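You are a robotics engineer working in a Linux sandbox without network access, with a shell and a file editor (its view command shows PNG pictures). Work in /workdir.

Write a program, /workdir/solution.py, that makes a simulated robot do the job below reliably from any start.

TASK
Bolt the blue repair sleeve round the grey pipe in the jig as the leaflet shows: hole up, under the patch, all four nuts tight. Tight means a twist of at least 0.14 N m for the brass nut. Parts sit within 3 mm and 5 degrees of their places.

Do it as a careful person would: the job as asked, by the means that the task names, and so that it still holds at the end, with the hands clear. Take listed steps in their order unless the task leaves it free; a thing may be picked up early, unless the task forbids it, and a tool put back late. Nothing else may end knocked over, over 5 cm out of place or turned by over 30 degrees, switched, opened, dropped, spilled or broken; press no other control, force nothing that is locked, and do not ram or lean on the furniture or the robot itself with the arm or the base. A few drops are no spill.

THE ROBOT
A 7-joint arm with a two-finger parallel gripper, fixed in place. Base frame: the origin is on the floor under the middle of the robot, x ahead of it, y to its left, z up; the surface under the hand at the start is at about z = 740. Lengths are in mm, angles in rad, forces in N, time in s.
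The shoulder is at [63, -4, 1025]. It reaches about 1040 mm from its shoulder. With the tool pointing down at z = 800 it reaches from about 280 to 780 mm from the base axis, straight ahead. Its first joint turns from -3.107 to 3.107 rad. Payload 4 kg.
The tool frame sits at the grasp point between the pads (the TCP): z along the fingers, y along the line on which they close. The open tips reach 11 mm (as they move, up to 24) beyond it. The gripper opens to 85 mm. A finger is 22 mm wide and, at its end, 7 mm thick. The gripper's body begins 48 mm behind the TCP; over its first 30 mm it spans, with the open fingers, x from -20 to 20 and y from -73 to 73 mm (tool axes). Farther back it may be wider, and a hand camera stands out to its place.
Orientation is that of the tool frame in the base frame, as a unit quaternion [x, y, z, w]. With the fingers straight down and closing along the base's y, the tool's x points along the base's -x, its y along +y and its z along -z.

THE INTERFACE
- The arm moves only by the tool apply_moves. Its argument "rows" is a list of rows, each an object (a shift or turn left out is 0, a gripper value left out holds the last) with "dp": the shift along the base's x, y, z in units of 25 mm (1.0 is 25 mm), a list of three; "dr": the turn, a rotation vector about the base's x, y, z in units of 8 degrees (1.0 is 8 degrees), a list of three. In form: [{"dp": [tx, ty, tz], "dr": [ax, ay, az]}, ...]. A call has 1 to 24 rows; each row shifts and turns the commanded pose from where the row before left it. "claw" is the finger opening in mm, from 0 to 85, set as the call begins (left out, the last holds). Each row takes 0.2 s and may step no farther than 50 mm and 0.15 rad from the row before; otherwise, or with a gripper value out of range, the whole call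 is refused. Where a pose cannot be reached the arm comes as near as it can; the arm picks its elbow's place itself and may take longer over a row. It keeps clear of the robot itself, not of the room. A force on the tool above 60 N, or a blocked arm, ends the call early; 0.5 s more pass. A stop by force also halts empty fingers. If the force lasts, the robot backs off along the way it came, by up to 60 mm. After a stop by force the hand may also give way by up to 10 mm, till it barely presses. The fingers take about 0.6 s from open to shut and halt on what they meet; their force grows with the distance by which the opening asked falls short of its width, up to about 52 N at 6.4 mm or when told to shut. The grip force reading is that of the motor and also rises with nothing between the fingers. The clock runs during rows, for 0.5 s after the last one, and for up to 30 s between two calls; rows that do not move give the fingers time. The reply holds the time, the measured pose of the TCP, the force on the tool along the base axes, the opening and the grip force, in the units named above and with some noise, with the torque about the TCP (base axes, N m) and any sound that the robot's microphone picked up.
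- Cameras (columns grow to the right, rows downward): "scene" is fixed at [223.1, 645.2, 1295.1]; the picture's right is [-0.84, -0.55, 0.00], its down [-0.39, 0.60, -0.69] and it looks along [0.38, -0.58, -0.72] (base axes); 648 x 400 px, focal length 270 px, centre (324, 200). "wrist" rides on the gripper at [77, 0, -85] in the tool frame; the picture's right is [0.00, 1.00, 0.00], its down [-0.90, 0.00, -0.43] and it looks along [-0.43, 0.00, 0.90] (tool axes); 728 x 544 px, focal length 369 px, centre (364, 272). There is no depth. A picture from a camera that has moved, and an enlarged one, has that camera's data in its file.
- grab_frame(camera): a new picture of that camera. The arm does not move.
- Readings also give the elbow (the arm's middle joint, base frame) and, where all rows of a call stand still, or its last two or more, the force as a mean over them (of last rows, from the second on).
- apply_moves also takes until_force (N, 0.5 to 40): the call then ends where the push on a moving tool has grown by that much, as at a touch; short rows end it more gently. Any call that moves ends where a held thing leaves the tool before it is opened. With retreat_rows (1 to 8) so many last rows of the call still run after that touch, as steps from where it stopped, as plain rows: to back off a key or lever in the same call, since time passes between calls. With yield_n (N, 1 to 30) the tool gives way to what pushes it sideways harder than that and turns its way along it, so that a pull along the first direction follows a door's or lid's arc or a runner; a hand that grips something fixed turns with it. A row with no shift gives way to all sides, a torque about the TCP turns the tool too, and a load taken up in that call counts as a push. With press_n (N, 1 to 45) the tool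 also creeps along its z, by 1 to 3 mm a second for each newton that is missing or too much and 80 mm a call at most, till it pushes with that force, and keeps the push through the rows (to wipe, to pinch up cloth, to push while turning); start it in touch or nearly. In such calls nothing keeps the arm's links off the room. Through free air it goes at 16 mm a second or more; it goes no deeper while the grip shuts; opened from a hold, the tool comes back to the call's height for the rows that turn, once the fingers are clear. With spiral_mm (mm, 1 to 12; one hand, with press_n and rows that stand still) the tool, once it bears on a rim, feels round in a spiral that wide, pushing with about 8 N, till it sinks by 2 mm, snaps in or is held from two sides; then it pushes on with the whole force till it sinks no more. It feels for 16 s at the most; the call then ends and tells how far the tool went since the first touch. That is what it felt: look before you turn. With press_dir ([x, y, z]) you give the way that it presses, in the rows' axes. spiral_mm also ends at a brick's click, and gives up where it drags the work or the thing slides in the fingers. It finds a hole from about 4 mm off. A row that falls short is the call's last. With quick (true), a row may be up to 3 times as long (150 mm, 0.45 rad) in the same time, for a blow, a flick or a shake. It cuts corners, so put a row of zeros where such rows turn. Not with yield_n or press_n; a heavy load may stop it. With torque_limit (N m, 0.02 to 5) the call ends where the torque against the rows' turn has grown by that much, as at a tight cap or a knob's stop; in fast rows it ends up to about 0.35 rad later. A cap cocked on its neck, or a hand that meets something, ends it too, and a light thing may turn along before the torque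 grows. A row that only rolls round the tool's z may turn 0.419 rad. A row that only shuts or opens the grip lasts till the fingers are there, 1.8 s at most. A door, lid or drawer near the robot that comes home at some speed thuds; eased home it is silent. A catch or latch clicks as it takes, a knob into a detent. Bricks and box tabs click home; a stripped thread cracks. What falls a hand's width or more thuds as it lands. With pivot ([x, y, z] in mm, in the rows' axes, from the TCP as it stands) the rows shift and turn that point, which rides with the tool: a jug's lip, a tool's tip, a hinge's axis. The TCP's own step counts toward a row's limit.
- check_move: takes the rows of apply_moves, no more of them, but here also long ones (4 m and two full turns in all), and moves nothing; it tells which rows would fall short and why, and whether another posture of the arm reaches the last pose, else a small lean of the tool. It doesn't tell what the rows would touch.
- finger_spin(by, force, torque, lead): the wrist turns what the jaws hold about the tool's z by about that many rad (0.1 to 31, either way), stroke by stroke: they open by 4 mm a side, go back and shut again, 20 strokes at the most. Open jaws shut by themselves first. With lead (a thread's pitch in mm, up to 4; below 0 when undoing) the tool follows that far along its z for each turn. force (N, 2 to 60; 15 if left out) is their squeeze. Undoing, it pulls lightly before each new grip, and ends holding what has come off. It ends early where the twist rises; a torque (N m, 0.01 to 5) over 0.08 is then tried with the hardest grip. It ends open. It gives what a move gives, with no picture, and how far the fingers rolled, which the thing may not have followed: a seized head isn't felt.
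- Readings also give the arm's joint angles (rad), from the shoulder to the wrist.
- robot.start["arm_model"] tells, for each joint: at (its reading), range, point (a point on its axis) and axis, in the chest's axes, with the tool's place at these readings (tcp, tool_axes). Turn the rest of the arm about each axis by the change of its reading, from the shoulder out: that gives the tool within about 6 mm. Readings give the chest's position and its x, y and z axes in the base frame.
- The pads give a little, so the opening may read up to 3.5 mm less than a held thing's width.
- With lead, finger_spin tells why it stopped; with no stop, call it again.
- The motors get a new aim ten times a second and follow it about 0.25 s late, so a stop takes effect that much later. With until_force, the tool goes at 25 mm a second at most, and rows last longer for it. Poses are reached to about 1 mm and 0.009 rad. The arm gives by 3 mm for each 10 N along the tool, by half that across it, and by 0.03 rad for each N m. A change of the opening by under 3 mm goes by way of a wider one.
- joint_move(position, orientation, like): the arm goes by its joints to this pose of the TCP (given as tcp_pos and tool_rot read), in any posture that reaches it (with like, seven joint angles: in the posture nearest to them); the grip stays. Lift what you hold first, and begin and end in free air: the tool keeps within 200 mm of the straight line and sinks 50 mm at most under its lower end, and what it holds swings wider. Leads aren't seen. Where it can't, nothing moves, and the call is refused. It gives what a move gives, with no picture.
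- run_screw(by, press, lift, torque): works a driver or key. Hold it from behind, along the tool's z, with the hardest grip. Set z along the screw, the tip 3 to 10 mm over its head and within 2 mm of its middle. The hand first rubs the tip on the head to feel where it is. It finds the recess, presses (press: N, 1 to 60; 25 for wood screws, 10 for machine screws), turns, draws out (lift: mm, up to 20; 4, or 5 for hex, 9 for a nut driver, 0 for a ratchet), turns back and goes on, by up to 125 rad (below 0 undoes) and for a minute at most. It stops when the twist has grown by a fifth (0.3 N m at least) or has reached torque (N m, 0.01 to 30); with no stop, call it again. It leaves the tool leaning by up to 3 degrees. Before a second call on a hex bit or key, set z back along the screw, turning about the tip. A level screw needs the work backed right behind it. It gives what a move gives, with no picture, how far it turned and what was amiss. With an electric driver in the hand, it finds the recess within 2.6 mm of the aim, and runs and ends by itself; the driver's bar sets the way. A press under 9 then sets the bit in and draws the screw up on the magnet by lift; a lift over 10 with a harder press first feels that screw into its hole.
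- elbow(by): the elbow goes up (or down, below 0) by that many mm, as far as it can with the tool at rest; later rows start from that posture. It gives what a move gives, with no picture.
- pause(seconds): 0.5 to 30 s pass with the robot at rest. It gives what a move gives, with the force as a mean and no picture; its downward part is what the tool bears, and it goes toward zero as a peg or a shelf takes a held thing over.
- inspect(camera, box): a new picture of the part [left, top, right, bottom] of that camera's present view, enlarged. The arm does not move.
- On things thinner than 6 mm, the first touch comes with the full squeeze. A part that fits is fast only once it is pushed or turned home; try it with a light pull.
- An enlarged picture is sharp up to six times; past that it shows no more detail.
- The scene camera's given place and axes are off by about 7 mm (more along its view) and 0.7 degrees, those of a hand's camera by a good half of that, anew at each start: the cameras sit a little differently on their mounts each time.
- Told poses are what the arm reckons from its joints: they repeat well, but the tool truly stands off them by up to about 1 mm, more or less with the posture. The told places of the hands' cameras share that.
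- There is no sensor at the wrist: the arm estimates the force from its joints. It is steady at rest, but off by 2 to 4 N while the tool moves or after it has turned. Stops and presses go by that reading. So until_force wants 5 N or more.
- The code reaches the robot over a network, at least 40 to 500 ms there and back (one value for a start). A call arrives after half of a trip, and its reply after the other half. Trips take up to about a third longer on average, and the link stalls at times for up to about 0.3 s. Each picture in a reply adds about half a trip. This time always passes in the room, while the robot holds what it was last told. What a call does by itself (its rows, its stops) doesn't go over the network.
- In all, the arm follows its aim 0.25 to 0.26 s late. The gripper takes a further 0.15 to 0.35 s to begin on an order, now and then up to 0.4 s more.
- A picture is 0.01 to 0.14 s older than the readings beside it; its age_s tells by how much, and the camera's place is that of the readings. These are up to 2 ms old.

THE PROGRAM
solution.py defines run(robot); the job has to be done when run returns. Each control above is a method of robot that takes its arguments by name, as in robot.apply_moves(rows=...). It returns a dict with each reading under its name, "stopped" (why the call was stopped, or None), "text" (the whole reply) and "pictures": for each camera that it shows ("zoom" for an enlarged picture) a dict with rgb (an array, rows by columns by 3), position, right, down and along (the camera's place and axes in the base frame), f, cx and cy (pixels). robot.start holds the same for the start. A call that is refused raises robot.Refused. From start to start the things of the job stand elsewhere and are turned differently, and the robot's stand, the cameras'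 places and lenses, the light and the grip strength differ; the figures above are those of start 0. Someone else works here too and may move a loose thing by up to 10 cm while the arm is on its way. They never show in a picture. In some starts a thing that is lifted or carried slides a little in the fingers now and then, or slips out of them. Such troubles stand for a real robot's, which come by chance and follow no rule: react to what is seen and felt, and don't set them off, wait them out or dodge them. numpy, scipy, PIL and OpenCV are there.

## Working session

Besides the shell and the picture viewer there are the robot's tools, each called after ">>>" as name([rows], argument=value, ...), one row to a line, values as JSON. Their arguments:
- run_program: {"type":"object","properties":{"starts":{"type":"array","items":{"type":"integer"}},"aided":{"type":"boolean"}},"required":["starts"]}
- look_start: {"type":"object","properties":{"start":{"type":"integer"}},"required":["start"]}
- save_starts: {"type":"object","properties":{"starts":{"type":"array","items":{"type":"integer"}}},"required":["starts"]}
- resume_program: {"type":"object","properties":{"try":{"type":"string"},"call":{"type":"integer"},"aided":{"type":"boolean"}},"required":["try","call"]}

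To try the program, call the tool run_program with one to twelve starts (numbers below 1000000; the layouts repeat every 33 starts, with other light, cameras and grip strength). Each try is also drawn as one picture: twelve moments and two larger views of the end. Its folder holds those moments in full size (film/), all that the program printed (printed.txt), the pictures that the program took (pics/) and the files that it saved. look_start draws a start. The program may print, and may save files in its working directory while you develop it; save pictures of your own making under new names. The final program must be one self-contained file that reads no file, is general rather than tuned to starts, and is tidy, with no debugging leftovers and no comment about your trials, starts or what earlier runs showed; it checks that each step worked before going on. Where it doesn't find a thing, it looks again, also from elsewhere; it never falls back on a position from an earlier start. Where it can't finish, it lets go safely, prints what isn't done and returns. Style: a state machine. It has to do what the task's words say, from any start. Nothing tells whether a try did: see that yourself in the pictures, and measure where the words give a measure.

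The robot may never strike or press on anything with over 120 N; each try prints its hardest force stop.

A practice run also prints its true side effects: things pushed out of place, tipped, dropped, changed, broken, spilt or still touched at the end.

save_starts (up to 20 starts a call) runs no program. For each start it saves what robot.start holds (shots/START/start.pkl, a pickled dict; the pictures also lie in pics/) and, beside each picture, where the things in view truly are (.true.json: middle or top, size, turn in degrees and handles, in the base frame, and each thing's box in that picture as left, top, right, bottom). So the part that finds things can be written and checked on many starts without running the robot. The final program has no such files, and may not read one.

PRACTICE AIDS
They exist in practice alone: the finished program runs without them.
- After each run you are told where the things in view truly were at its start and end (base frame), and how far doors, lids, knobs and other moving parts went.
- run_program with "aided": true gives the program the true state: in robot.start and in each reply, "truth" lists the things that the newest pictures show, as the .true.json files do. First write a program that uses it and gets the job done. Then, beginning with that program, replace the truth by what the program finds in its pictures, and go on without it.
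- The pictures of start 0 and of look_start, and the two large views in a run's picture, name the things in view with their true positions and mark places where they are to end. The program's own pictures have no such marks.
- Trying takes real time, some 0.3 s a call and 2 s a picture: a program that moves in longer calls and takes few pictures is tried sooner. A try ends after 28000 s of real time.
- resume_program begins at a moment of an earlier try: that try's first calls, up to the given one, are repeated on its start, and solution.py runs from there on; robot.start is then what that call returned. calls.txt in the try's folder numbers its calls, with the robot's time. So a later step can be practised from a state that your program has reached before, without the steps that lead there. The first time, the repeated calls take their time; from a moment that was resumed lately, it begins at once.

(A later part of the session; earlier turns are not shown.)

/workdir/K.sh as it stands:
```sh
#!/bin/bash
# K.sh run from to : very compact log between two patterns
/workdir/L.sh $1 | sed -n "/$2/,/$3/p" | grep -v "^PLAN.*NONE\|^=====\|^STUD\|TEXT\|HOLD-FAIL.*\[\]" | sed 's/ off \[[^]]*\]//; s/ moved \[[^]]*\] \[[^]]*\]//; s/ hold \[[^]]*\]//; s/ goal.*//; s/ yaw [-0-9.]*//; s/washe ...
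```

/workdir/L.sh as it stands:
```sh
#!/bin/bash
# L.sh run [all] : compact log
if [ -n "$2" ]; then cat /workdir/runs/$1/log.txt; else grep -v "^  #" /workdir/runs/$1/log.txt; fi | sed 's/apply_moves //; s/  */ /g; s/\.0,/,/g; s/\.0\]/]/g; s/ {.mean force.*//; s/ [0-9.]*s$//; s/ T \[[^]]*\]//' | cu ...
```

```bash
cd /workdir; cat src/c_vision.py
```

```text
# ---------------------------------------------------------------- pictures

def ramp(value, zero, one):
    return np.clip((value - zero) / (one - zero), 0, 1)


def blur(image, sigma):
    return cv2.GaussianBlur(image, (0, 0), sigma)


def sample(image, pixels):
    """The image at a two-dimensional array of (column, row) places."""
    return np.float32(cv2.remap(image, np.float32(pixels), None, cv2.INTER_LINEAR, borderMode=cv2.BORDER_REPLICATE))


def grain(image, sigma, faint=6e-4):
    """The direction across edges as a double angle, of length near 1 on a clear edge and 0 elsewhere."""
    soft = blur(image, sigma)
    gx, gy = (cv2.Sobel(soft, cv2.CV_32F, *order) * sigma / 8 for order in ((1, 0), (0, 1)))
    xx, yy, xy = (gx * gx).sum(2), (gy * gy).sum(2), (gx * gy).sum(2)
    level = xx + yy
    return np.dstack([xx - yy, 2 * xy]) / (0.5 * level + 0.5 * cv2.dilate(level, np.ones((3, 3))) + faint)[..., None]


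class Mount:
    """The wrist camera's place on the tool and its colour cast; all views share them, and so their calibration."""

    def __init__(self):
        self.told = self.pose = NOMINAL_MOUNT
        self.cast = np.zeros(3, np.float32)

    def balance(self, views):
        """Takes the commonest hue in wide views for grey."""
        logs = np.vstack([view.log[::8, ::8].reshape(-1, 3) for view in views])
        self.cast += np.median(logs - logs.mean(1, keepdims=True), axis=0)


class View:
    """A picture of the wrist camera."""

    def __init__(self, picture, told_tool, opening, mount):
        self.mount = mount
        self.rgb = blur(np.asarray(picture["rgb"], np.uint8), 0.7)
        self.f = picture["f"]
        self.centre = np.array([picture["cx"], picture["cy"]]) - 0.5
        self.size = np.array(self.rgb.shape[1::-1])
        axes = Rotation.from_matrix(np.c_[picture["right"], picture["down"], picture["along"]]).as_matrix()
        self.told_camera, self.told_tool = pose(axes, picture["position"]), told_tool
        self.gripper = gripper_shape(round(opening, 1))
        self._grains = {}
        self._free = None

    @property
    def log(self):
        return cv2.LUT(self.rgb, np.log(np.arange(20, 276, dtype=np.float32))) - self.mount.cast

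    @property
    def hand(self):
        return self.told_camera @ inverse(self.mount.told)

    @property
    def camera(self):
        return self.hand @ self.mount.pose

    def pixels(self, in_camera):
        return in_camera[..., :2] / np.maximum(in_camera[..., 2:], 1.0) * self.f + self.centre

    def project(self, points):
        return self.pixels(apply(inverse(self.camera), points))

    def scale(self, point):
        """Pixels per mm at that point."""
        return self.f / max(apply(inverse(self.camera), point)[2], 30.0)

    def in_frame(self, pixels):
        return ((pixels > 3) & (pixels < self.size - 4)).all(-1)

    def past_gripper(self, pixels):
        """Which pixels lie in the picture and well clear of the gripper's outline."""
        if self._free is None or self._free[0] is not self.mount.pose:
            free = np.ones(self.rgb.shape[:2], np.uint8)
            for corners in self.gripper.corners:
                outline = self.pixels(apply(inverse(self.mount.pose), corners))
                cv2.fillConvexPoly(free, cv2.convexHull(outline.round().astype(np.int32)), 0)
            slack = 41 if self.mount.pose is self.mount.told else 7
            self._free = (self.mount.pose, cv2.erode(free, np.ones((slack, slack), np.uint8)))
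        at = np.clip(pixels.round().astype(int), 0, self.size - 1)
        return self.in_frame(pixels) & (self._free[1][at[..., 1], at[..., 0]] > 0)

    def grain(self, pixels, slack):
        """The edge directions at the pixels, gathered from about `slack` pixels round them."""
        level = int(np.clip(round(np.log2(max(slack, 1.0))), 0, 4))
        if level not in self._grains:
            edges = grain(self.log, 0.8 + 0.2 * level, 3e-4)
            self._grains[level] = np.uint8(128.5 + 127 * blur(edges, 0.6 * 2 ** level))
        return (sample(self._grains[level], pixels) - 128) / 127

    def edge_offsets(self, pixels, normals, reach):
        """For each pixel, the way along its normal to the likeliest edge, and whether there is one."""
        step = max(1.0, reach / 12)
        count = int(np.ceil(reach / step)) + 2
        ways = np.arange(-count, count + 1) * step
        lines = pixels[:, None] + normals[:, None] * ways[None, :, None]
        beside = normals[:, None, ::-1] * [-1, 1]
        profile = sum(sample(self.rgb, lines + k * beside) for k in (-1.5, 0, 1.5)) / 3
        slope = np.linalg.norm(profile[:, 2:] - profile[:, :-2], axis=2) / 2
        slope *= 140 / (profile.mean((1, 2))[:, None] + 30)
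        before, here, after = slope[:, :-2], slope[:, 1:-1], slope[:, 2:]
        peak = (here > before) & (here >= after) & (here > 3.5)
        way = ways[2:-2] + step * np.where(peak, 0.5 * (before - after) / (before - 2 * here + after - 1e-6), 0)
        merit = peak * np.sqrt(np.minimum(here, 40)) * np.exp(-2 * (way / reach) ** 2)
        best = merit.argmax(1)[:, None]
        return np.take_along_axis(way, best, 1)[:, 0], merit.max(1) > 0


# ---------------------------------------------------------------- fitting shapes to pictures

def visible_edges(view, shape, seen, others):
    """The edge rows of a shape at pose `seen` in the camera's frame that nothing hides, with pixels and normals."""
    eye = inverse(seen)[:3, 3]
    rows = shape.seen_from(eye)
    pixels = view.pixels(apply(seen, rows[:, :3]))
    rows = rows[view.in_frame(pixels) if shape is view.gripper else view.past_gripper(pixels)]
    rows = rows[shape.sight(eye, rows[:, :3]) == 1]
    for other, place in others:
        into = inverse(place) @ view.camera
        rows = rows[other.sight(into[:3, 3], apply(into @ seen, rows[:, :3])) == 1]
    pixels = view.pixels(apply(seen, rows[:, :3]))
    tangents = view.pixels(apply(seen, rows[:, :3] + 0.1 * rows[:, 3:6])) - pixels
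    return rows, pixels, unit(tangents[:, ::-1] * [-1, 1])


def adjust(terms, spread, reaches):
    """Robust least squares on edge distances.

    A term is (view, shape, others, seen), where seen(x) is the shape's pose in the camera's frame.
    `spread` is the prior spread of each unknown, `reaches` how far to seek edges in each round, in mm.
    """
    spread = np.maximum(spread, 1e-6)
    x = np.zeros(len(spread))
    for reach in reaches:
        errors, slopes, weights = [], [], []
        for view, shape, others, seen in terms:
            rows, pixels, normals = visible_edges(view, shape, seen(x), others)
            if len(rows) < 5:
                continue
            span = max(2.5, reach * view.f / np.median(apply(seen(x), rows[:, :3])[:, 2]))
            way, found = view.edge_offsets(pixels, normals, span)
            noise = max(0.4, 0.2 * span)
            moved = [view.pixels(apply(seen(x + dx), rows[:, :3])) - pixels for dx in 1e-4 * np.eye(len(x))]
            slopes.append(np.sum(np.array(moved) * normals, 2).T / (1e-4 * noise))
            errors.append(-way / noise)
            weights.append(found * rows[:, 6] ** 2)
        if not errors:
            break
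        error, slope, weight = np.concatenate(errors), np.vstack(slopes), np.concatenate(weights)
        dx = np.zeros(len(x))
        for _ in range(8):
            weighted = slope.T * (0.3 * weight / (1 + (error + slope @ dx) ** 2) ** 1.5)
            dx = -np.linalg.solve(weighted @ slope + np.diag(spread ** -2), weighted @ error + x / spread ** 2)
        x += dx
    return x


def agreement(shape, places, views, others=(), slack=0.0):
    """How well the pictures' edges follow the shape at each of some nearby poses, from 0 to about 1."""
    places = np.asarray(places)
    total, weight = np.zeros(len(places)), 0.0
    for view in views:
        seen = inverse(view.camera) @ places
        rows = visible_edges(view, shape, seen[0], others)[0]
        stride = 1 + len(rows) * len(places) // 60000
        rows = rows[::stride]
        if len(rows):
            points = rows[:, :3] @ seen[:, :3, :3].transpose(0, 2, 1) + seen[:, None, :3, 3]
            pixels = view.pixels(points)
            t = unit(view.pixels(points + 0.1 * rows[:, 3:6] @ seen[:, :3, :3].transpose(0, 2, 1)) - pixels)
            found = view.grain(pixels, slack * view.scale(places[0, :3, 3]))
            match = found[..., 0] * (t[..., 1] ** 2 - t[..., 0] ** 2) - found[..., 1] * 2 * t[..., 0] * t[..., 1]
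            total += stride * (match * view.in_frame(pixels)) @ rows[:, 6]
            weight += stride * rows[:, 6].sum()
    return total / max(weight, 0.15 * shape.edges[:, 6].sum())


def in_frame_of(frame, place):
    """A function from six small numbers to `place` shifted and turned by them in the axes of `frame`, or its own."""
    frame = place if frame is None else frame
    local = inverse(frame) @ place
    return lambda six: frame @ nudge(six) @ local


def intrusion(shape, places, others):
    """How much is taken off the score of each pose for reaching into other things."""
    points = shape.wire[::1 + len(shape.wire) // 150] @ places[:, :3, :3].transpose(0, 2, 1) + places[:, None, :3, 3]
    depths = np.zeros(points.shape[:2])
    for other, there in others:
        local = apply(inverse(there), points)
        near = (np.abs(local - other.bounds[0]) < other.bounds[1]).all(2)
        depths[near] = np.maximum(depths[near], -other.gap(local[near]))
    return 0.03 * np.maximum(depths.max(1) - 2, 0)


def home_in(shape, place, views, spread, others=(), frame=None, rounds=5):
    """A coarse search within `spread` of a pose: round by round, new trial poses are bred from the best."""
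    random, moved = np.random.default_rng(0), in_frame_of(frame, place)
    size = np.abs(shape.edges[:, :2]).max()
    slack = min(0.25 * max(*spread[:3], size * max(spread[3:])), 0.12 * size, 2.0)
    trials = np.vstack([np.zeros(6), random.uniform(-1, 1, (80 * rounds, 6))])
    for k in range(rounds):
        places = moved(trials * spread)
        scores = agreement(shape, [place, *places], views, others, slack * 0.3 ** (k / rounds))[1:]
        best = trials[np.argsort(intrusion(shape, places, others) - scores)[:4 * rounds]]
        a, b, c = best[random.integers(len(best), size=(3, 150))]
        trials = np.vstack([best, np.clip(a + 0.5 * (b - c) + random.normal(0, 0.1 * 0.8 ** k, a.shape), -1.2, 1.2)])
    return moved(best[0] * spread)


def score_of(found):
    return found[0]


def fit(shape, place, views, spread, others=(), frame=None, reaches=(2.0, 1.2, 0.7, 0.5)):
    """The agreement and the pose, near `place`, that suit the pictures best."""
    moved = in_frame_of(frame, place)
    terms = [(view, shape, others, lambda x, into=inverse(view.camera): into @ moved(x)) for view in views]
    place = moved(adjust(terms, spread, reaches))
    return float(agreement(shape, [place], views, others)[0]), place


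def recognise(shape, guess, views, spread, others=(), frame=None, rounds=5):
    """The score and the pose of a shape that lies within `spread` of a guess."""
    starts = (guess, home_in(shape, guess, views, spread, others, frame, rounds))
    fits = [fit(shape, start, views, np.divide(spread, 3), others, frame) for start in starts]
    return max(((score - intrusion(shape, place[None], others)[0], place) for score, place in fits), key=score_of)


def leeway(shape, across, up=0.15, tilt=0.0):
    """The spread of a pose whose points may lie that many mm off: across, up, and by tilting."""
    length, width = np.abs(shape.wire[:, :2]).max(0)
    return np.array([across, across, up, tilt / width, tilt / length, across / max(length, width)])


def locate(shape, guess, views, others, across, up):
    """The score and the pose of a thing that most likely lies level, but may lean on something."""
    level = recognise(shape, flat(*guess[:3, 3], yaw_of(guess)), views, leeway(shape, across, up), others)
    leaning = recognise(shape, guess, views, leeway(shape, across, up, up), others, rounds=10)
    return leaning if leaning[0] > level[0] + 0.03 else level


def calibrate(jig, views):
    """Sets the camera's place on the tool from views of the jig and the fingers; gives the jig's pose."""
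    mount = views[0].mount
    fingers = views[0].gripper
    moved = home_in(fingers, views[0].hand, views[:1], (10, 10, 20, 0, 0, 0), frame=views[0].camera, rounds=10)
    mount.pose = inverse(moved) @ views[0].camera
    jig = home_in(SHAPES["jig"], jig, views, (10, 10, 4, 0, 0, 0.03))
    start, terms = mount.pose, []
    for k, view in enumerate(views):
        def jig_seen(x, k=k, hand=view.hand):
            camera = shift(*x[10 + 3 * k:13 + 3 * k]) @ hand @ nudge(x[:6]) @ start
            return inverse(camera) @ jig @ flat(*x[6:10])
        terms.append((view, SHAPES["jig"], (), jig_seen))
        terms.append((view, view.gripper, (), lambda x: inverse(nudge(x[:6]) @ start)))
    spread = [2, 2, 2, 0.02, 0.02, 0.02, 5, 5, 5, 0.03] + [0.05] * 3 * len(views)
    x = adjust(terms, np.array(spread), (4, 3, 2, 1.5, 1, 0.7, 0.5, 0.5))
    mount.pose = nudge(x[:6]) @ start
    return jig @ flat(*x[6:10])


# ---------------------------------------------------------------- finding things on the bench

def colours(log):
    """How much each pixel of a log picture looks like each material."""
    warm = log[..., 0] - log[..., 2] + 0.04
    green = log[..., 1] - (log[..., 0] + log[..., 2]) / 2
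    light = log.mean(-1)
    around = blur(cv2.dilate(blur(light, 2), np.ones((21, 21))), 5)
    grey = ramp(np.abs(warm + 0.05), 0.36, 0.22) * ramp(np.abs(green), 0.15, 0.08)
    return {"wood": ramp(warm, 0.22, 0.4) * ramp(green, -0.15, -0.05),
            "blue": ramp(warm, -0.28, -0.55) * ramp(green, -0.3, -0.18),
            "red": ramp(warm, 0.3, 0.6) * ramp(green, -0.12, -0.25),
            "black": grey * ramp(around - light, 0.4, 0.8) * ramp(light, 4.9, 4.5),
            "grey": grey}


def bareness(log):
    """How much each pixel looks like bare bench."""
    return np.minimum(1 - np.linalg.norm(grain(log, 1.0), axis=2), colours(log)["grey"])


class Chart:
    """Views laid flat on a level plane over the bench; rows run along x and columns along y."""
    CELL = 2.0

    def __init__(self, views, height, spots, margin):
        low, high = np.min(spots, axis=0) - margin, np.max(spots, axis=0) + margin
        ticks = [np.arange(low[k], high[k], self.CELL, dtype=np.float32) for k in (0, 1)]
        self.points = np.dstack(np.meshgrid(*ticks, np.float32(height), indexing="ij"))
        self.layers = []
        for view in views:
            pixels = view.project(self.points)
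            steep = ramp(unit(view.camera[:3, 3] - self.points)[..., 2], 0.5, 1.0) ** 2
            soft = blur(view.log, max(0.3, 0.35 * self.CELL * view.f / (view.camera[2, 3] - height)))
            self.layers.append(np.float16(np.dstack([sample(soft, pixels), steep * view.past_gripper(pixels)])))

    def mean(self, measure):
        total, weights = 0.0, 0.01
        for layer in map(np.float32, self.layers):
            total += np.atleast_3d(measure(layer[..., :3])) * layer[..., 3:]
            weights += layer[..., 3:]
        return np.float32(np.squeeze(total / weights))

    def under(self, image, length, width, yaw):
        """The mean of the image under a turned rectangle round each cell."""
        count = int(np.hypot(length, width) / 2 / self.CELL) + 1
        x, y = np.mgrid[-count:count + 1, -count:count + 1] * self.CELL
        kernel = (ramp(length / 2 - np.abs(x * np.cos(yaw) + y * np.sin(yaw)), -1, 1)
                  * ramp(width / 2 - np.abs(y * np.cos(yaw) - x * np.sin(yaw)), -1, 1))
        return cv2.filter2D(image, -1, (kernel / kernel.sum()).astype(np.float32), borderType=cv2.BORDER_CONSTANT)

    def peaks(self, merit, yaws, count, apart):
        """The (x, y, yaw) at which the images merit(yaw) are highest, no two alike."""
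        merits, found = np.array([np.uint8(255 * np.clip(merit(yaw), 0, 1)) for yaw in yaws]), []
        for _ in range(count):
            k, i, j = np.unravel_index(merits.argmax(), merits.shape)
            if merits[k, i, j] < 8:
                break
            found.append((*self.points[i, j, :2], yaws[k]))
            local = apply(inverse(flat(*self.points[i, j], yaws[k])), self.points)
            near = (np.abs(local[..., 0]) < apart[0]) & (np.abs(local[..., 1]) < apart[1])
            merits[np.abs(wrap(yaws - yaws[k], np.pi))[:, None, None] < apart[2] * near] = 0
        return found

    def blobs(self, colour, length, width, slot, count):
        """Where a rectangle of that colour stands out, with a slot of another colour down its middle."""
        image = self.mean(lambda log: colours(log)[colour])
        face, grown = length * (width - slot), (length + 16) * (width + 16)

        def merit(yaw):
            whole, middle = (length * size * self.under(image, length, size, yaw) for size in (width, slot))
            inside = whole - middle
            border = grown * self.under(image, length + 16, width + 16, yaw) - inside
            return inside / face - border / (grown - face)

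        return self.peaks(merit, np.arange(0, 180, 7.5) * DEG, count, (length / 2, width / 2, 28 * DEG))

    def bars(self, length, width, count):
        """Where a grey band is shaded along its whole length, as a round bar is."""
        grey = self.mean(lambda log: colours(log)["grey"] - colours(log)["black"])
        edges = self.mean(lambda log: grain(log, 0.7))

        def merit(yaw):
            shaded = self.under(edges @ np.float32([np.cos(2 * yaw), -np.sin(2 * yaw)]), length, width + 6, yaw)
            return shaded * ramp(self.under(grey, length, width - 8, yaw), 0.55, 0.9)

        return self.peaks(merit, np.arange(0, 180, 3.0) * DEG, count, (length / 3, width / 2, 20 * DEG))


# The coloured face of a thing: its size, a slot down its middle, and its height over the thing's origin.
Face = namedtuple("Face", "colour length width slot height")
FACES = {"jig": Face("wood", 235, 100, 0, 10), "peg board": Face("wood", 164, 76, 0, 14),
         "pipe rest": Face("wood", 140, 42, 0, 10), "wrench": Face("red", 96, 16, 0, 118),
         "lower shell": Face("blue", 60, 83, 32, 22), "upper shell": Face("blue", 60, 83, 0, 14),
         "pipe": Face("grey", 200, 27, 0, 8), "patch": Face("black", 56, 33, 0, 10)}

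# How a fallen part may have come to rest: its roll, its pitch, and the span and the step of its yaws, in degrees.
SHELL_STANCES = [(0, 0, 180, 10), (30, 0, 360, 10), (95, 0, 360, 10), (180, 0, 180, 10), (0, 90, 360, 10)]
STANCES = {"washer": [(0, 0, 1, 1), (35, 0, 360, 45), (70, 0, 360, 30)],
           "nut": [(0, 0, 60, 20), (90, 0, 180, 20), (38, 0, 360, 40), (0, 38, 360, 40)],
           "patch": [(0, 0, 180, 10), (50, 0, 360, 10), (110, 0, 360, 10), (168, 0, 360, 10), (0, 90, 360, 15)],
           "lower shell": SHELL_STANCES, "upper shell": SHELL_STANCES}


def best_views(shape, place, views, count):
    """The views that show most of a shape."""
    points, middle = apply(place, shape.edges[::5, :3]), place[:3, 3]
    shares = np.array([view.past_gripper(view.project(points)).mean() for view in views])
    merits = shares ** 2 * [view.scale(middle) * unit(view.camera[:3, 3] - middle)[2] ** 2 for view in views]
    return [views[k] for k in np.argsort(-merits)[:count] if shares[k] > 0.3]


def paint(face, place, views):
    """How well a face has the right colour, from 0 to 1."""
    middle = apply(place, face.height * Z)
    chart = Chart(views, middle[2], [middle], face.length / 2 + 40)
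    x, y, _ = np.abs(apply(inverse(flat(*middle, yaw_of(place))), chart.points)).transpose(2, 0, 1)
    inside = (x < face.length / 2 - 3) & (y < face.width / 2 - 4) & (y >= 0.6 * face.slot)
    return ramp(chart.mean(lambda log: colours(log)[face.colour])[inside].mean(), 0.1, 0.55)


def credit(kind, found, views, others):
    """Marks down the score of a small part that would fit a little aside too, or that is blue like a bare boss.

    Some blue is allowed for a leaning part, which mirrors the sleeve.
    """
    (score, place), blue = found, []
    if kind in FACES:
        return found
    ring = np.array([apply(turn(yaw * DEG * Z), 6.5 * X) for yaw in range(0, 360, 5)])
    for view in views:
        pixels = view.project(apply(place, ring))
        seen = view.past_gripper(pixels) & (sight(view.camera[:3, 3], apply(place, ring), others) == 1)
        blue += list(sample(view.log, pixels[None])[0, seen] @ [-1, 0, 1] + 0.36 * place[2, 2] ** 2)
    aside = agreement(SHAPES[kind], [place, *(shift(*way) @ place for way in ring)], views, others)[1:]
    return (score - max(aside.max() - 0.25, 0)) * ramp(np.median(blue or 1), 0.71, 0.53), place


def detect_large(kind, views, level, spots, margin, others):
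    """Yields the score and the pose for each likely place of a thing that shows by its colour or its shading."""
    shape, face = SHAPES[kind], FACES[kind]
    chart = Chart(views, level + standing(kind) + face.height, spots, margin + face.length / 2)
    for x, y, yaw in chart.bars(face.length, face.width, 12) if kind == "pipe" else chart.blobs(*face[:4], 8):
        guess = flat(x, y, level + standing(kind), yaw)
        near = best_views(shape, guess, views, 4)
        if not near:
            continue
        if kind == "pipe":
            guess = home_in(shape, raised(guess, 9), near, (0, 12, 16, 0, 0.15, 0.06), others, rounds=10)
            guess = home_in(shape, guess, near, (70, 0, 0, 0, 0, 0), others, rounds=2)
            score, place = recognise(shape, guess, near, (4, 8, 8, 0, 0.08, 0.04), others, rounds=10)
        else:
            score, place = recognise(shape, guess, near, leeway(shape, 13), others)
            if score < 0.4 and kind in PARTS:
                score, place = max((score, place), locate(shape, raised(guess, 15), near, others, 14, 20), key=score_of)
        score *= paint(face, place, near)
        yield score, place
        if score > 0.5:
            return


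def detect_fallen(kind, views, level, spots, margin, others):
    """The same for a part that is tried in every stance, all over the tops of the other things."""
    shape, guesses = SHAPES[kind], []
    stances = [turn(yaw * DEG * Z) @ resting(kind, (roll * DEG, pitch * DEG, 0))
               for roll, pitch, span, step in STANCES[kind] for yaw in range(0, span, step)]
    tile = np.array(list(product(np.arange(-14, 15, 2), np.arange(-14, 15, 2), [level])))
    taken = [place[:2, 3] for other, place in others if other is shape]
    low, high = np.min(spots, axis=0) - margin, np.max(spots, axis=0) + margin
    for x, y in product(*(np.arange(low[k] + 15, high[k] + 14, 30) for k in (0, 1))):
        eye, points = np.array([x, y, level + 2000]), tile + [x, y, 0]
        tops = eye + (points - eye) * sight(eye, points, others)[:, None]
        middle = shift(x, y, np.median(tops[:, 2]))
        wedged = cv2.dilate(tops[:, 2].reshape(15, 15), np.ones((7, 7))).ravel() - 7
        tops = np.vstack([tops, np.c_[tops[:, :2], wedged][wedged > tops[:, 2] + 3]])
        tops = [shift(*top) for top in tops if all(np.linalg.norm(top[:2] - spot) > 8 for spot in taken)]
        near = best_views(shape, middle, views, 3)
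        for stance in stances:
            places = np.array([middle, *tops]) @ stance
            scores = agreement(shape, places, near, (), 1.5 if kind in FACES else 0.9)[1:]
            guesses.append((scores.max() - 0.8 * np.percentile(scores, 95), places[1 + scores.argmax()]))
    tried = []
    for _, guess in sorted(guesses, key=score_of, reverse=True):
        if len(tried) < 0.4 * margin and sum(sideways(guess, other) < 8 for other in tried) < 3:
            tried.append(guess)
            near = best_views(shape, guess, views, 3)
            score, place = recognise(shape, guess, near, leeway(shape, 4, 4, 4), others, rounds=8)
            if all(np.linalg.norm(place[:2, 3] - spot) > 6 for spot in taken):
                yield credit(kind, (score, place), near, others)


def unrolled(pipe, view, others, xs, rolls):
    """The log picture of the pipe's wall laid flat, a row for each roll, and how well each point of it is seen."""
    x, roll = np.meshgrid(xs, rolls)
    outward = np.dstack([0 * x, -np.sin(roll), np.cos(roll)])
    points = apply(pipe, x[..., None] * X + PIPE_RADIUS * outward)
    eye, pixels = view.camera[:3, 3], view.project(points)
    weight = ramp(np.sum(unit(eye - points) * (outward @ pipe[:3, :3].T), 2), 0.35, 0.45) * view.past_gripper(pixels)
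    return sample(view.log, pixels), weight * (sight(eye, points.mean(1), others) == 1)[:, None]


def hole_roll(pipe, view, others):
    """The turn about the pipe's x from its z to the yellow ring round the hole; None if no ring shows."""
    step = 0.2
    rolls = np.linspace(-np.pi, np.pi, round(2 * np.pi * PIPE_RADIUS / step), endpoint=False)
    log, weight = unrolled(pipe, view, others, np.arange(-80, 81) * step, rolls)
    yellow = log[..., :2].mean(2) - log[..., 2]
    image = weight * ramp(yellow - np.percentile(yellow, 20, axis=1, keepdims=True), 0.1, 0.35)
    around, along = np.mgrid[-70:71, -60:61] * step
    off_ring = np.abs(np.hypot(PIPE_RADIUS * np.sin(around / PIPE_RADIUS), along) - RING_RADIUS)
    on, beside = ramp(off_ring, 1.0, 0.2), ramp(np.abs(off_ring - 2.2), 1.0, 0.2)
    image = np.pad(image, ((70, 70), (0, 0)), mode="wrap")
    match = cv2.filter2D(image, -1, on / on.sum() - beside / beside.sum())[70:-70, 60:-60].max(1)
    return rolls[match.argmax()] if match.max() > 0.15 else None


def seam_roll(stretches):
    """The same, if it is small, for the seam: a streaky strip through the hole, seen on stretches beside the sleeve."""
    rolls, middles, match = np.arange(-40, 40.1, 0.5), np.arange(-12, 12.1, 0.5), 0
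    apart = np.abs(middles[:, None] - rolls)
    strips = [(apart <= half, (apart > half) & (apart <= half + 8)) for half in (13, 16)]
    for stretch in stretches:
        log, _ = unrolled(*stretch, np.arange(-6, 6, 0.25), rolls * DEG)
        soft = cv2.GaussianBlur(log.mean(2), (0, 0), 4, sigmaY=1.5)
        streaks = np.abs(np.gradient(np.gradient(soft, axis=0), axis=0)) ** 0.5 + 1e-6
        streaks = np.mean(streaks / streaks.mean(0), axis=1)
        match += np.max([on @ streaks / on.sum(1) - beside @ streaks / beside.sum(1) for on, beside in strips], axis=0)
    return middles[match.argmax()] * DEG if match.max() > 0.25 * len(stretches) else None
```

```bash
cd /workdir; ./K.sh 014_start176 "PLAN patch" END | head -80; ls runs/014_start176
```

```text
PLAN patch 0.1s w 56 op 64 cost 0
CONFIRM patch + 0.78 [391 310 737] t0.0 T [391, 310, 748] 150 t0 d=1.0 #94
PLAN patch 0.1s w 56 op 64 cost 0
HOLD patch [0.81 0.81] [391 310 752] t1.3 T [391, 310, 763] 150 t1 d=0.8 #99
TROUBLE the arm stopped (stopped in row 12: the held thing left the tool; the commanded pose is now the measured one)
DETECT patch [0.47, 0.29, 0.27, 0.22] [240 161 771] t65 T [484, 209, 766] 61 t115 d=247
EXAMINE patch - 0.21 [217 167 767] t94 T [484, 209, 766] 61 t115 d=270 #116
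EXAMINE patch - 0.29 [489 224 749] t50 T [484, 209, 766] 61 t115 d=15 #126
EXAMINE patch - 0.29 [483 208 769] t78 T [484, 209, 766] 61 t115 d=0.4 #134
DETECT patch [0.29, 0.27, 0.27, 0.27] [493 202 776] t58 T [484, 209, 766] 61 t115 d=11
EXAMINE patch - 0.28 [488 203 768] t66 T [484, 209, 766] 61 t115 d=7.2 #162
EXAMINE patch - 0.27 [489 221 748] t49 T [484, 209, 766] 61 t115 d=13 #170
EXAMINE patch - 0.24 [646 729 754] t109 T [484, 209, 766] 61 t115 d=545 #176
TROUBLE the patch is not to be found
DETECT patch [0.41, 0.27, 0.26, 0.25] [242 164 754] t28 T [484, 209, 766] 61 t115 d=245
EXAMINE patch - 0.25 [220 148 768] t97 T [484, 209, 766] 61 t115 d=270 #188
EXAMINE patch - 0.27 [489 223 749] t50 T [484, 209, 766] 61 t115 d=15 #198
EXAMINE patch - 0.26 [483 200 765] t60 T [484, 209, 766] 61 t115 d=8.8 #206
DETECT patch [0.3, 0.3, 0.27, 0.27] [479 203 759] t61 T [484, 209, 766] 61 t115 d=6.9
EXAMINE patch - 0.23 [483 208 767] t77 T [484, 209, 766] 61 t115 d=1.0 #232
EXAMINE patch - 0.29 [489 211 748] t48 T [484, 209, 766] 61 t115 d=5.7 #240
EXAMINE patch - 0.28 [489 221 749] t48 T [484, 209, 766] 61 t115 d=13 #248
TROUBLE the patch is not to be found
DETECT patch [0.26, 0.25, 0.22, 0.21] [489 210 749] t0.0 T [484, 209, 766] 61 t115 d=5.7
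EXAMINE patch - 0.29 [489 218 748] t6.9 T [484, 209, 766] 61 t115 d=11 #264
EXAMINE patch - 0.33 [489 221 748] t48 T [484, 209, 766] 61 t115 d=13 #272
EXAMINE patch - 0.31 [489 225 747] t48 T [484, 209, 766] 61 t115 d=17 #280
DETECT patch [0.28, 0.27, 0.26, 0.25] [488 207 761] t0.0 T [484, 209, 766] 61 t115 d=4.3
EXAMINE patch - 0.27 [489 221 749] t49 T [484, 209, 766] 61 t115 d=13 #306
EXAMINE patch - 0.20 [698 725 771] t79 T [484, 209, 766] 61 t115 d=558 #312
EXAMINE patch - 0.26 [489 217 747] t49 T [484, 209, 766] 61 t115 d=9.9 #320
TROUBLE the patch is not to be found
END ['patch', 'upper shell', 'w1', 'washer 2', 'washer 3', 'washer 4', 'n1', 'nut 2', 'nut 3', 'nut 4'] cpu 212 MB 196
calls.pkl
calls.txt
chart.pkl
film
film.png
log.txt
pics
printed.txt
solution.py
state.pkl
```

```bash
cd /workdir; cat dev/show.py; cat dev/tools.py; cd dev; export OMP_NUM_THREADS=1 OPENBLAS_NUM_THREADS=1; python3 show.py 3 0.8 014_start176:130,132,134,116,232,230
```

```text
from tools import *
# show.py cols scale run:n,n,n run:n ...
cols=int(sys.argv[1]); sc=float(sys.argv[2]); ims=[]
for a in sys.argv[3:]:
    d,ns=a.split(':'); r=Run(d)
    for n in ns.split(','):
        n=int(n); n=max(i for i in r.idx if i<=n)
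        im=np.array(Image.open(r.files[n]).convert('RGB')); v=r.view(n)
        for (k,name,T,s) in getattr(r,'state',{}).get('fits',[]):
            if n in k:
                for p in visible_edges(v,shape_of(name),inverse(v.camera)@T,())[1]: cv2.circle(im,tuple(np.round(p*16).astype(int).tolist()),int(12/sc),(255,0,0),-1,cv2.LINE_AA,4)
                cv2.putText(im,f'{name} {s:.2f}',(4,535),0,.7,(255,0,255),2)
        cv2.putText(im,f'{d} #{n}',(4,20),0,.7,(255,0,255),2); ims.append(im)
sheet(ims,cols,'/workdir/pics/m.png',sc)
import sys,pickle,glob,time,json
sys.path.insert(0,'/workdir/dev')
from sol import *
np.set_printoptions(precision=2,suppress=True,linewidth=160)
NAMES={'studded lower shell':'lower shell','arched upper shell':'upper shell','rubber patch':'patch','holed grey pipe':'pipe','peg board':'peg board','pipe rest':'pipe rest','wrench block':'wrench','sleeve leaflet':'leaflet'}
def load(f,mount,opening=85.3):
    d=pickle.load(open(f,'rb')); v=View(list(d['pictures'].values())[0],None,opening,mount); v.truth=d.get('truth',[]); return v
def draw(v,items,others=(),label=None,col=(255,0,0)):
    im=np.ascontiguousarray(np.clip(v.rgb,0,255).astype(np.uint8))
    for sh,T in items:
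        if T is None: continue
        for p in visible_edges(v,sh,inverse(v.camera)@T,others)[1]:
            cv2.circle(im,tuple(np.round(p*16).astype(int).tolist()),10,col,-1,cv2.LINE_AA,4)
    if label: cv2.putText(im,label,(4,16),0,.55,(255,0,255),2)
    return im
def sheet(ims,cols,out,sc=1):
    ims=[cv2.resize(i,(int(728*sc),int(544*sc)),interpolation=cv2.INTER_AREA) for i in ims]
    while len(ims)%cols: ims.append(ims[0]*0)
    cv2.imwrite(out,np.vstack([np.hstack(ims[i:i+cols]) for i in range(0,len(ims),cols)])[...,::-1])
import os
from PIL import Image
class Run:
    """recorded run: views by my call index"""
    def __init__(s,d):
        s.d=d if d.startswith('/') else '/workdir/runs/'+d
        s.start,s.calls=pickle.load(open(s.d+'/calls.pkl','rb'))[:2]; s.mount=Mount()
        fs=sorted([f for f in glob.glob(s.d+'/pics/*.png') if not os.path.basename(f).startswith('000_')],key=lambda f:int(os.path.basename(f).split('_')[0]))
        s.idx=[i+1 for i,c in enumerate(s.calls) if c[2].get('pictures')]
        s.files=dict(zip(s.idx,fs[-len(s.idx):]))
        if os.path.exists(s.d+'/state.pkl'):
            s.state=pickle.load(open(s.d+'/state.pkl','rb')); s.mount.pose=s.state['mount']; s.mount.told=s.state.get('told',NOMINAL_MOUNT); s.mount.cast=s.state['cast'] if 'cast' in s.state else s.mount.cast
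    def view(s,n):
        c=s.calls[n-1][2]; p=dict(list(c['pictures'].values())[0]); p['rgb']=np.array(Image.open(s.files[n]).convert('RGB'))
        w=[x[2]['gripper_width'] for x in s.calls[:n] if 'gripper_width' in x[2]][-1]
        r=[x[2] for x in s.calls[:n] if 'tcp_pos' in x[2]][-1]; v=View(p,pose(Rotation.from_quat(r['tool_rot']).as_matrix(),r['tcp_pos']),float(np.clip(w,0,86)),s.mount); v.truth=c.get('truth',[]); v.n=n; return v
SHAPES['stud']=STUD
```

```bash
cd /workdir; cat src/b_parts.py
```

```text
# ---------------------------------------------------------------- the things of the job
# x runs along the pipe (or the long side), z up from the underside; lengths in mm.

PIPE_RADIUS = 13.4
RING_RADIUS = 8.6
PLATE_TOP = 10.0
AXIS_HEIGHT = 22.4
STUD_TOP = 52.4
BOSS_TOP = 20.0
WASHER_HEIGHT = 3.0
NUT_HEIGHT = 10.0
PEG_SHOULDER = 25.6
REST_HEIGHT = 8.5 + PIPE_RADIUS * np.sqrt(2)
STUDS = [(17.0, 30.5), (-17.0, -30.5), (-17.0, 30.5), (17.0, -30.5)]
PEGS = (-60.0, -20.0, 20.0, 60.0)
SIDES = (-1, 1)
PARTS = ("lower shell", "pipe", "patch", "upper shell")
WASHERS = tuple(f"washer {k}" for k in (1, 2, 3, 4))
NUTS = tuple(f"nut {k}" for k in (1, 2, 3, 4))


def add_vee(shape, xs, foot, notch):
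    for side in SIDES:
        shape.prism([(0, foot), (side * 22, foot), (side * 22, notch + 15), (side * 15, notch + 15), (0, notch)],
                    0, *xs, 0.5)


def jig_shape():
    shape = Shape(3.5)
    shape.box((-117.4, 117.4), (-49.6, 49.6), (0, PLATE_TOP), 0.4)
    for s in SIDES:
        shape.box((s * 102.5, s * 113.6), (-21.8, 21.8), (PLATE_TOP, 33.6), 0.3)
        add_vee(shape, (s * 80, s * 96), PLATE_TOP, 12.7)
        rail = [(0, PLATE_TOP), (6.1, PLATE_TOP), (6.1, 17), (2, 17), (0, 14.5)]
        shape.prism([(s * (22.5 + out), z) for out, z in rail], 0, -29.5, 29.5)
        shape.prism([(z, s * (30.5 + out)) for out, z in rail], 1, -21.5, 21.5)
        for t in SIDES:
            shape.arc((s * 100, t * 38, 11), 2, 3.45)
    return shape


def add_stud(shape, centre):
    shape.rod(centre, 2, 22.1, STUD_TOP - 2, 3.96, 0.7)
    shape.rod(centre, 2, STUD_TOP - 2, STUD_TOP, 3.0, 0)
    shape.arc((*centre, STUD_TOP), 2, 3.0)
    return shape


def lower_shape():
    shape = Shape(2.0)
    shape.box((-29.8, 29.8), (-22, 22), (0, 4), 0.3)
    shape.vault(AXIS_HEIGHT, PIPE_RADIUS, 21, 29.6, np.pi + 0.05, 2 * np.pi - 0.05)
    for s in SIDES:
        shape.box((-29.7, 29.7), (s * 16.5, s * 41.2), (14.5, 22.1), 0.5)
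        shape.box((-29.8, 29.8), (s * 17, s * 22), (0, 14.5), 0)
        shape.line((-29.5, s * PIPE_RADIUS, 22.1), (29.5, s * PIPE_RADIUS, 22.1), 0.5)
        for radius in (PIPE_RADIUS, 16.5):
            shape.arc((s * 29.6, 0, AXIS_HEIGHT), 0, radius, np.pi + 0.1, 2 * np.pi - 0.1, 0.5)
    for stud in STUDS:
        add_stud(shape, stud)
    return shape


def upper_shape():
    shape = Shape(2.0)
    shape.vault(0, 16.5, 21, 30, 0.1, np.pi - 0.1)
    shape.outline((0, 0), 0, -30, 30, 21, above=8)
    for s in SIDES:
        shape.box((-30, 30), (s * 19.4, s * 41.5), (0, 8.1), 0.5)
        shape.arc((s * 30, 0, 0.1), 0, 16.5, 0.1, np.pi - 0.1)
        shape.arc((s * 30, 0, 0.1), 0, 21, 0.4, np.pi - 0.4)
    for stud in STUDS:
        shape.rod(stud, 2, 8.1, BOSS_TOP, 9.9, 0.5)
        shape.arc((*stud, BOSS_TOP), 2, 9.75, weight=0.7)
        shape.arc((*stud, BOSS_TOP), 2, 4.7, weight=1.5)
    return shape


def patch_shape():
    """Its origin lies on the axis of its curve, a little under its long edges."""
    shape = Shape(2.0)
    rim = 0.112
    shape.vault(0, PIPE_RADIUS, 16.45, 28, rim, np.pi - rim)
    shape.outline((0, 0), 0, -28, 28, 16.45, above=2.5)
    for s in SIDES:
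        shape.line((-28, s * 16.35, 1.85), (28, s * 16.35, 1.85))
        shape.arc((s * 28, 0, 0), 0, 16.45, rim, np.pi - rim)
        shape.arc((s * 28, 0, 0), 0, 13.5, rim, np.pi - rim, 0.4)
    return shape


def pipe_shape():
    """Its origin is its middle, and its z points up wherever the hole is."""
    shape = Shape(2.5)
    shape.rod((0, 0), 0, -100, 100, PIPE_RADIUS, 0.6)
    for s in SIDES:
        shape.arc((s * 100, 0, 0), 0, PIPE_RADIUS, weight=1.5)
        shape.arc((s * 100, 0, 0), 0, 10.6)
    return shape


def washer_shape():
    """Its origin is its middle."""
    shape = Shape(1.0)
    shape.rod((0, 0), 2, -WASHER_HEIGHT / 2, WASHER_HEIGHT / 2, 9.35, 0)
    for s, radius in product(SIDES, (4.6, 9.35)):
        shape.arc((0, 0, s * WASHER_HEIGHT / 2), 2, radius)
    return shape


def nut_shape():
    """Its origin is its middle, and two of its flats face along y."""
    shape = Shape(0.8)
    a = np.arange(6) * np.pi / 3
    shape.prism(7.52 * np.c_[np.cos(a), np.sin(a)], 2, -NUT_HEIGHT / 2, NUT_HEIGHT / 2)
    for s in SIDES:
        shape.arc((0, 0, s * NUT_HEIGHT / 2), 2, 4.25, weight=1.5)
    return shape


def board_shape():
    shape = Shape(3.5)
    shape.box((-81.8, 81.8), (-37.8, 37.8), (0, 13.8))
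    for x in PEGS:
        for s in SIDES:
            shape.rod((x, s * 20), 2, 13.8, PEG_SHOULDER, 5.7, 0)
            shape.arc((x, s * 20, 29), 2, 4.0, weight=0.3)
    return shape


def rest_shape():
    shape = Shape(3.0)
    shape.box((-70, 70), (-19.5, 19.5), (0, 7.5))
    for s in SIDES:
        add_vee(shape, (s * 54, s * 70), 0, 8.5)
    return shape


def wrench_shape():
    """The tee wrench, standing in its block."""
    shape = Shape(3.5)
    shape.box((-45, 45), (-27, 27), (0, 40))
    shape.rod((0, 0), 2, 40, 118, 7, 0)
    shape.rod((0, 118), 0, -48, 48, 8)
    return shape


def backdrop_shape():
    """The space that is left to the leaning leaflet and to whatever else stands behind the work."""
    shape = Shape()
    shape.prism([(0, 0), (0, 250), (340, 250)], 1, -500, 500, 0)
    return shape


def bench_shape():
    shape = Shape()
    shape.box((0, 1200), (-300, 1000), (-100, -0.5), 0)
    return shape


BENCH = bench_shape()
STUD = add_stud(Shape(1.0), (0, 0))
SHAPES = {"jig": jig_shape(), "lower shell": lower_shape(), "upper shell": upper_shape(), "patch": patch_shape(),
          "pipe": pipe_shape(), "washer": washer_shape(), "nut": nut_shape(), "peg board": board_shape(),
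          "pipe rest": rest_shape(), "wrench": wrench_shape(), "backdrop": backdrop_shape()}


def kind_of(name):
    return name.rstrip(" 1234")


def shape_of(name):
    return SHAPES[kind_of(name)]


def standing(name):
    """How high a thing's origin is over what it stands on."""
    return -shape_of(name).wire[:, 2].min()


def resting(name, tip):
    """The pose in which a thing, tipped by that rotation vector, rests on the origin with its middle over it."""
    shape = shape_of(name)
    return shift(*-apply(turn(tip), shape.bounds[0])[:2], -lowest([(shape, turn(tip))])) @ turn(tip)


def upright(name, place):
    """Of the poses in which a thing looks the same, the one whose z points up most and whose x is most level.

    The pictures do not show a slight tilt of a small part well, so that is taken away.
    """
    roll = np.arctan2(-place[2, 1], place[2, 2])
    if name == "pipe" or name == "patch" and abs(roll) < 12 * DEG:
        return place @ turn(roll * X)
    step = {"washer": 15, "nut": 60}.get(kind_of(name))
    if step is None:
        return place
    alike = [place @ turn(flip * X) @ turn(yaw * DEG * Z) for flip in (0, np.pi) for yaw in range(0, 180, step)]
    place = max(alike, key=lambda T: T[2, 2] - abs(T[2, 0]))
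    tilt = min((swing(axis, Z) for axis in (place[:3, 2], place[:3, 1], -place[:3, 1])), key=np.linalg.norm)
    return about(place[:3, 3], tilt) @ place if np.linalg.norm(tilt) < 10 * DEG else place


# ---------------------------------------------------------------- the gripper, in the tool frame

FULLY_OPEN = 85.0
CAMERA_TILT = np.arcsin(0.4301)
NOMINAL_MOUNT = shift(76.9, 0, -84.7) @ turn(-CAMERA_TILT * Y) @ turn(np.pi / 2 * Z)


def tip_reach(opening):
    """How far the tips stand beyond the TCP: the fingers swing on links."""
    return np.sqrt(57.49 ** 2 - (opening / 2 - 5.6) ** 2) - 33.3


@lru_cache(maxsize=None)
def gripper_shape(opening):
    shape = Shape(1.5)
    half, tip = opening / 2, tip_reach(opening)
    for s in SIDES:
        inner, outer = s * half, s * (half + 6.6)
        shape.box((-11, 11), (inner, outer), (tip - 37.2, tip), 0)
        shape.box((-7.5, 7.5), (outer, s * (half + 14)), (tip - 40, tip - 12), 0)
        for x, y in ((11, inner), (11, outer), (-11, inner)):
            shape.line((x, y, tip - 6), (x, y, tip - 35))
        shape.line((11, inner + s, tip - 3.05), (11, outer - s, tip - 3.05), 5.0)
        link = [(half + 1, tip - 38), (half + 15, tip - 38), (24, -80), (4, -80)]
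        shape.prism([(s * y, z) for y, z in link], 0, -19.5, 19.5, 0)
        brace = [(half + 10, tip - 41), (half + 33, tip - 44), (68 - opening / 9, -85), (25, -85)]
        shape.prism([(s * y, z) for y, z in brace], 0, -14, 14, 0)
    shape.box((-20, 20), (-22, 22), (-90, -66), 0)
    return shape


def wrist_shape():
    """The gripper's body and the camera on it."""
    shape = Shape()
    shape.rod((0, 0), 2, -350, -85, 48, 0)
    shape.box((40, 105), (-48, 48), (-130, -70), 0)
    return shape


WRIST = wrist_shape()


def hand_at(tool, opening):
    return [(gripper_shape(round(opening)), tool), (WRIST, tool)]
```

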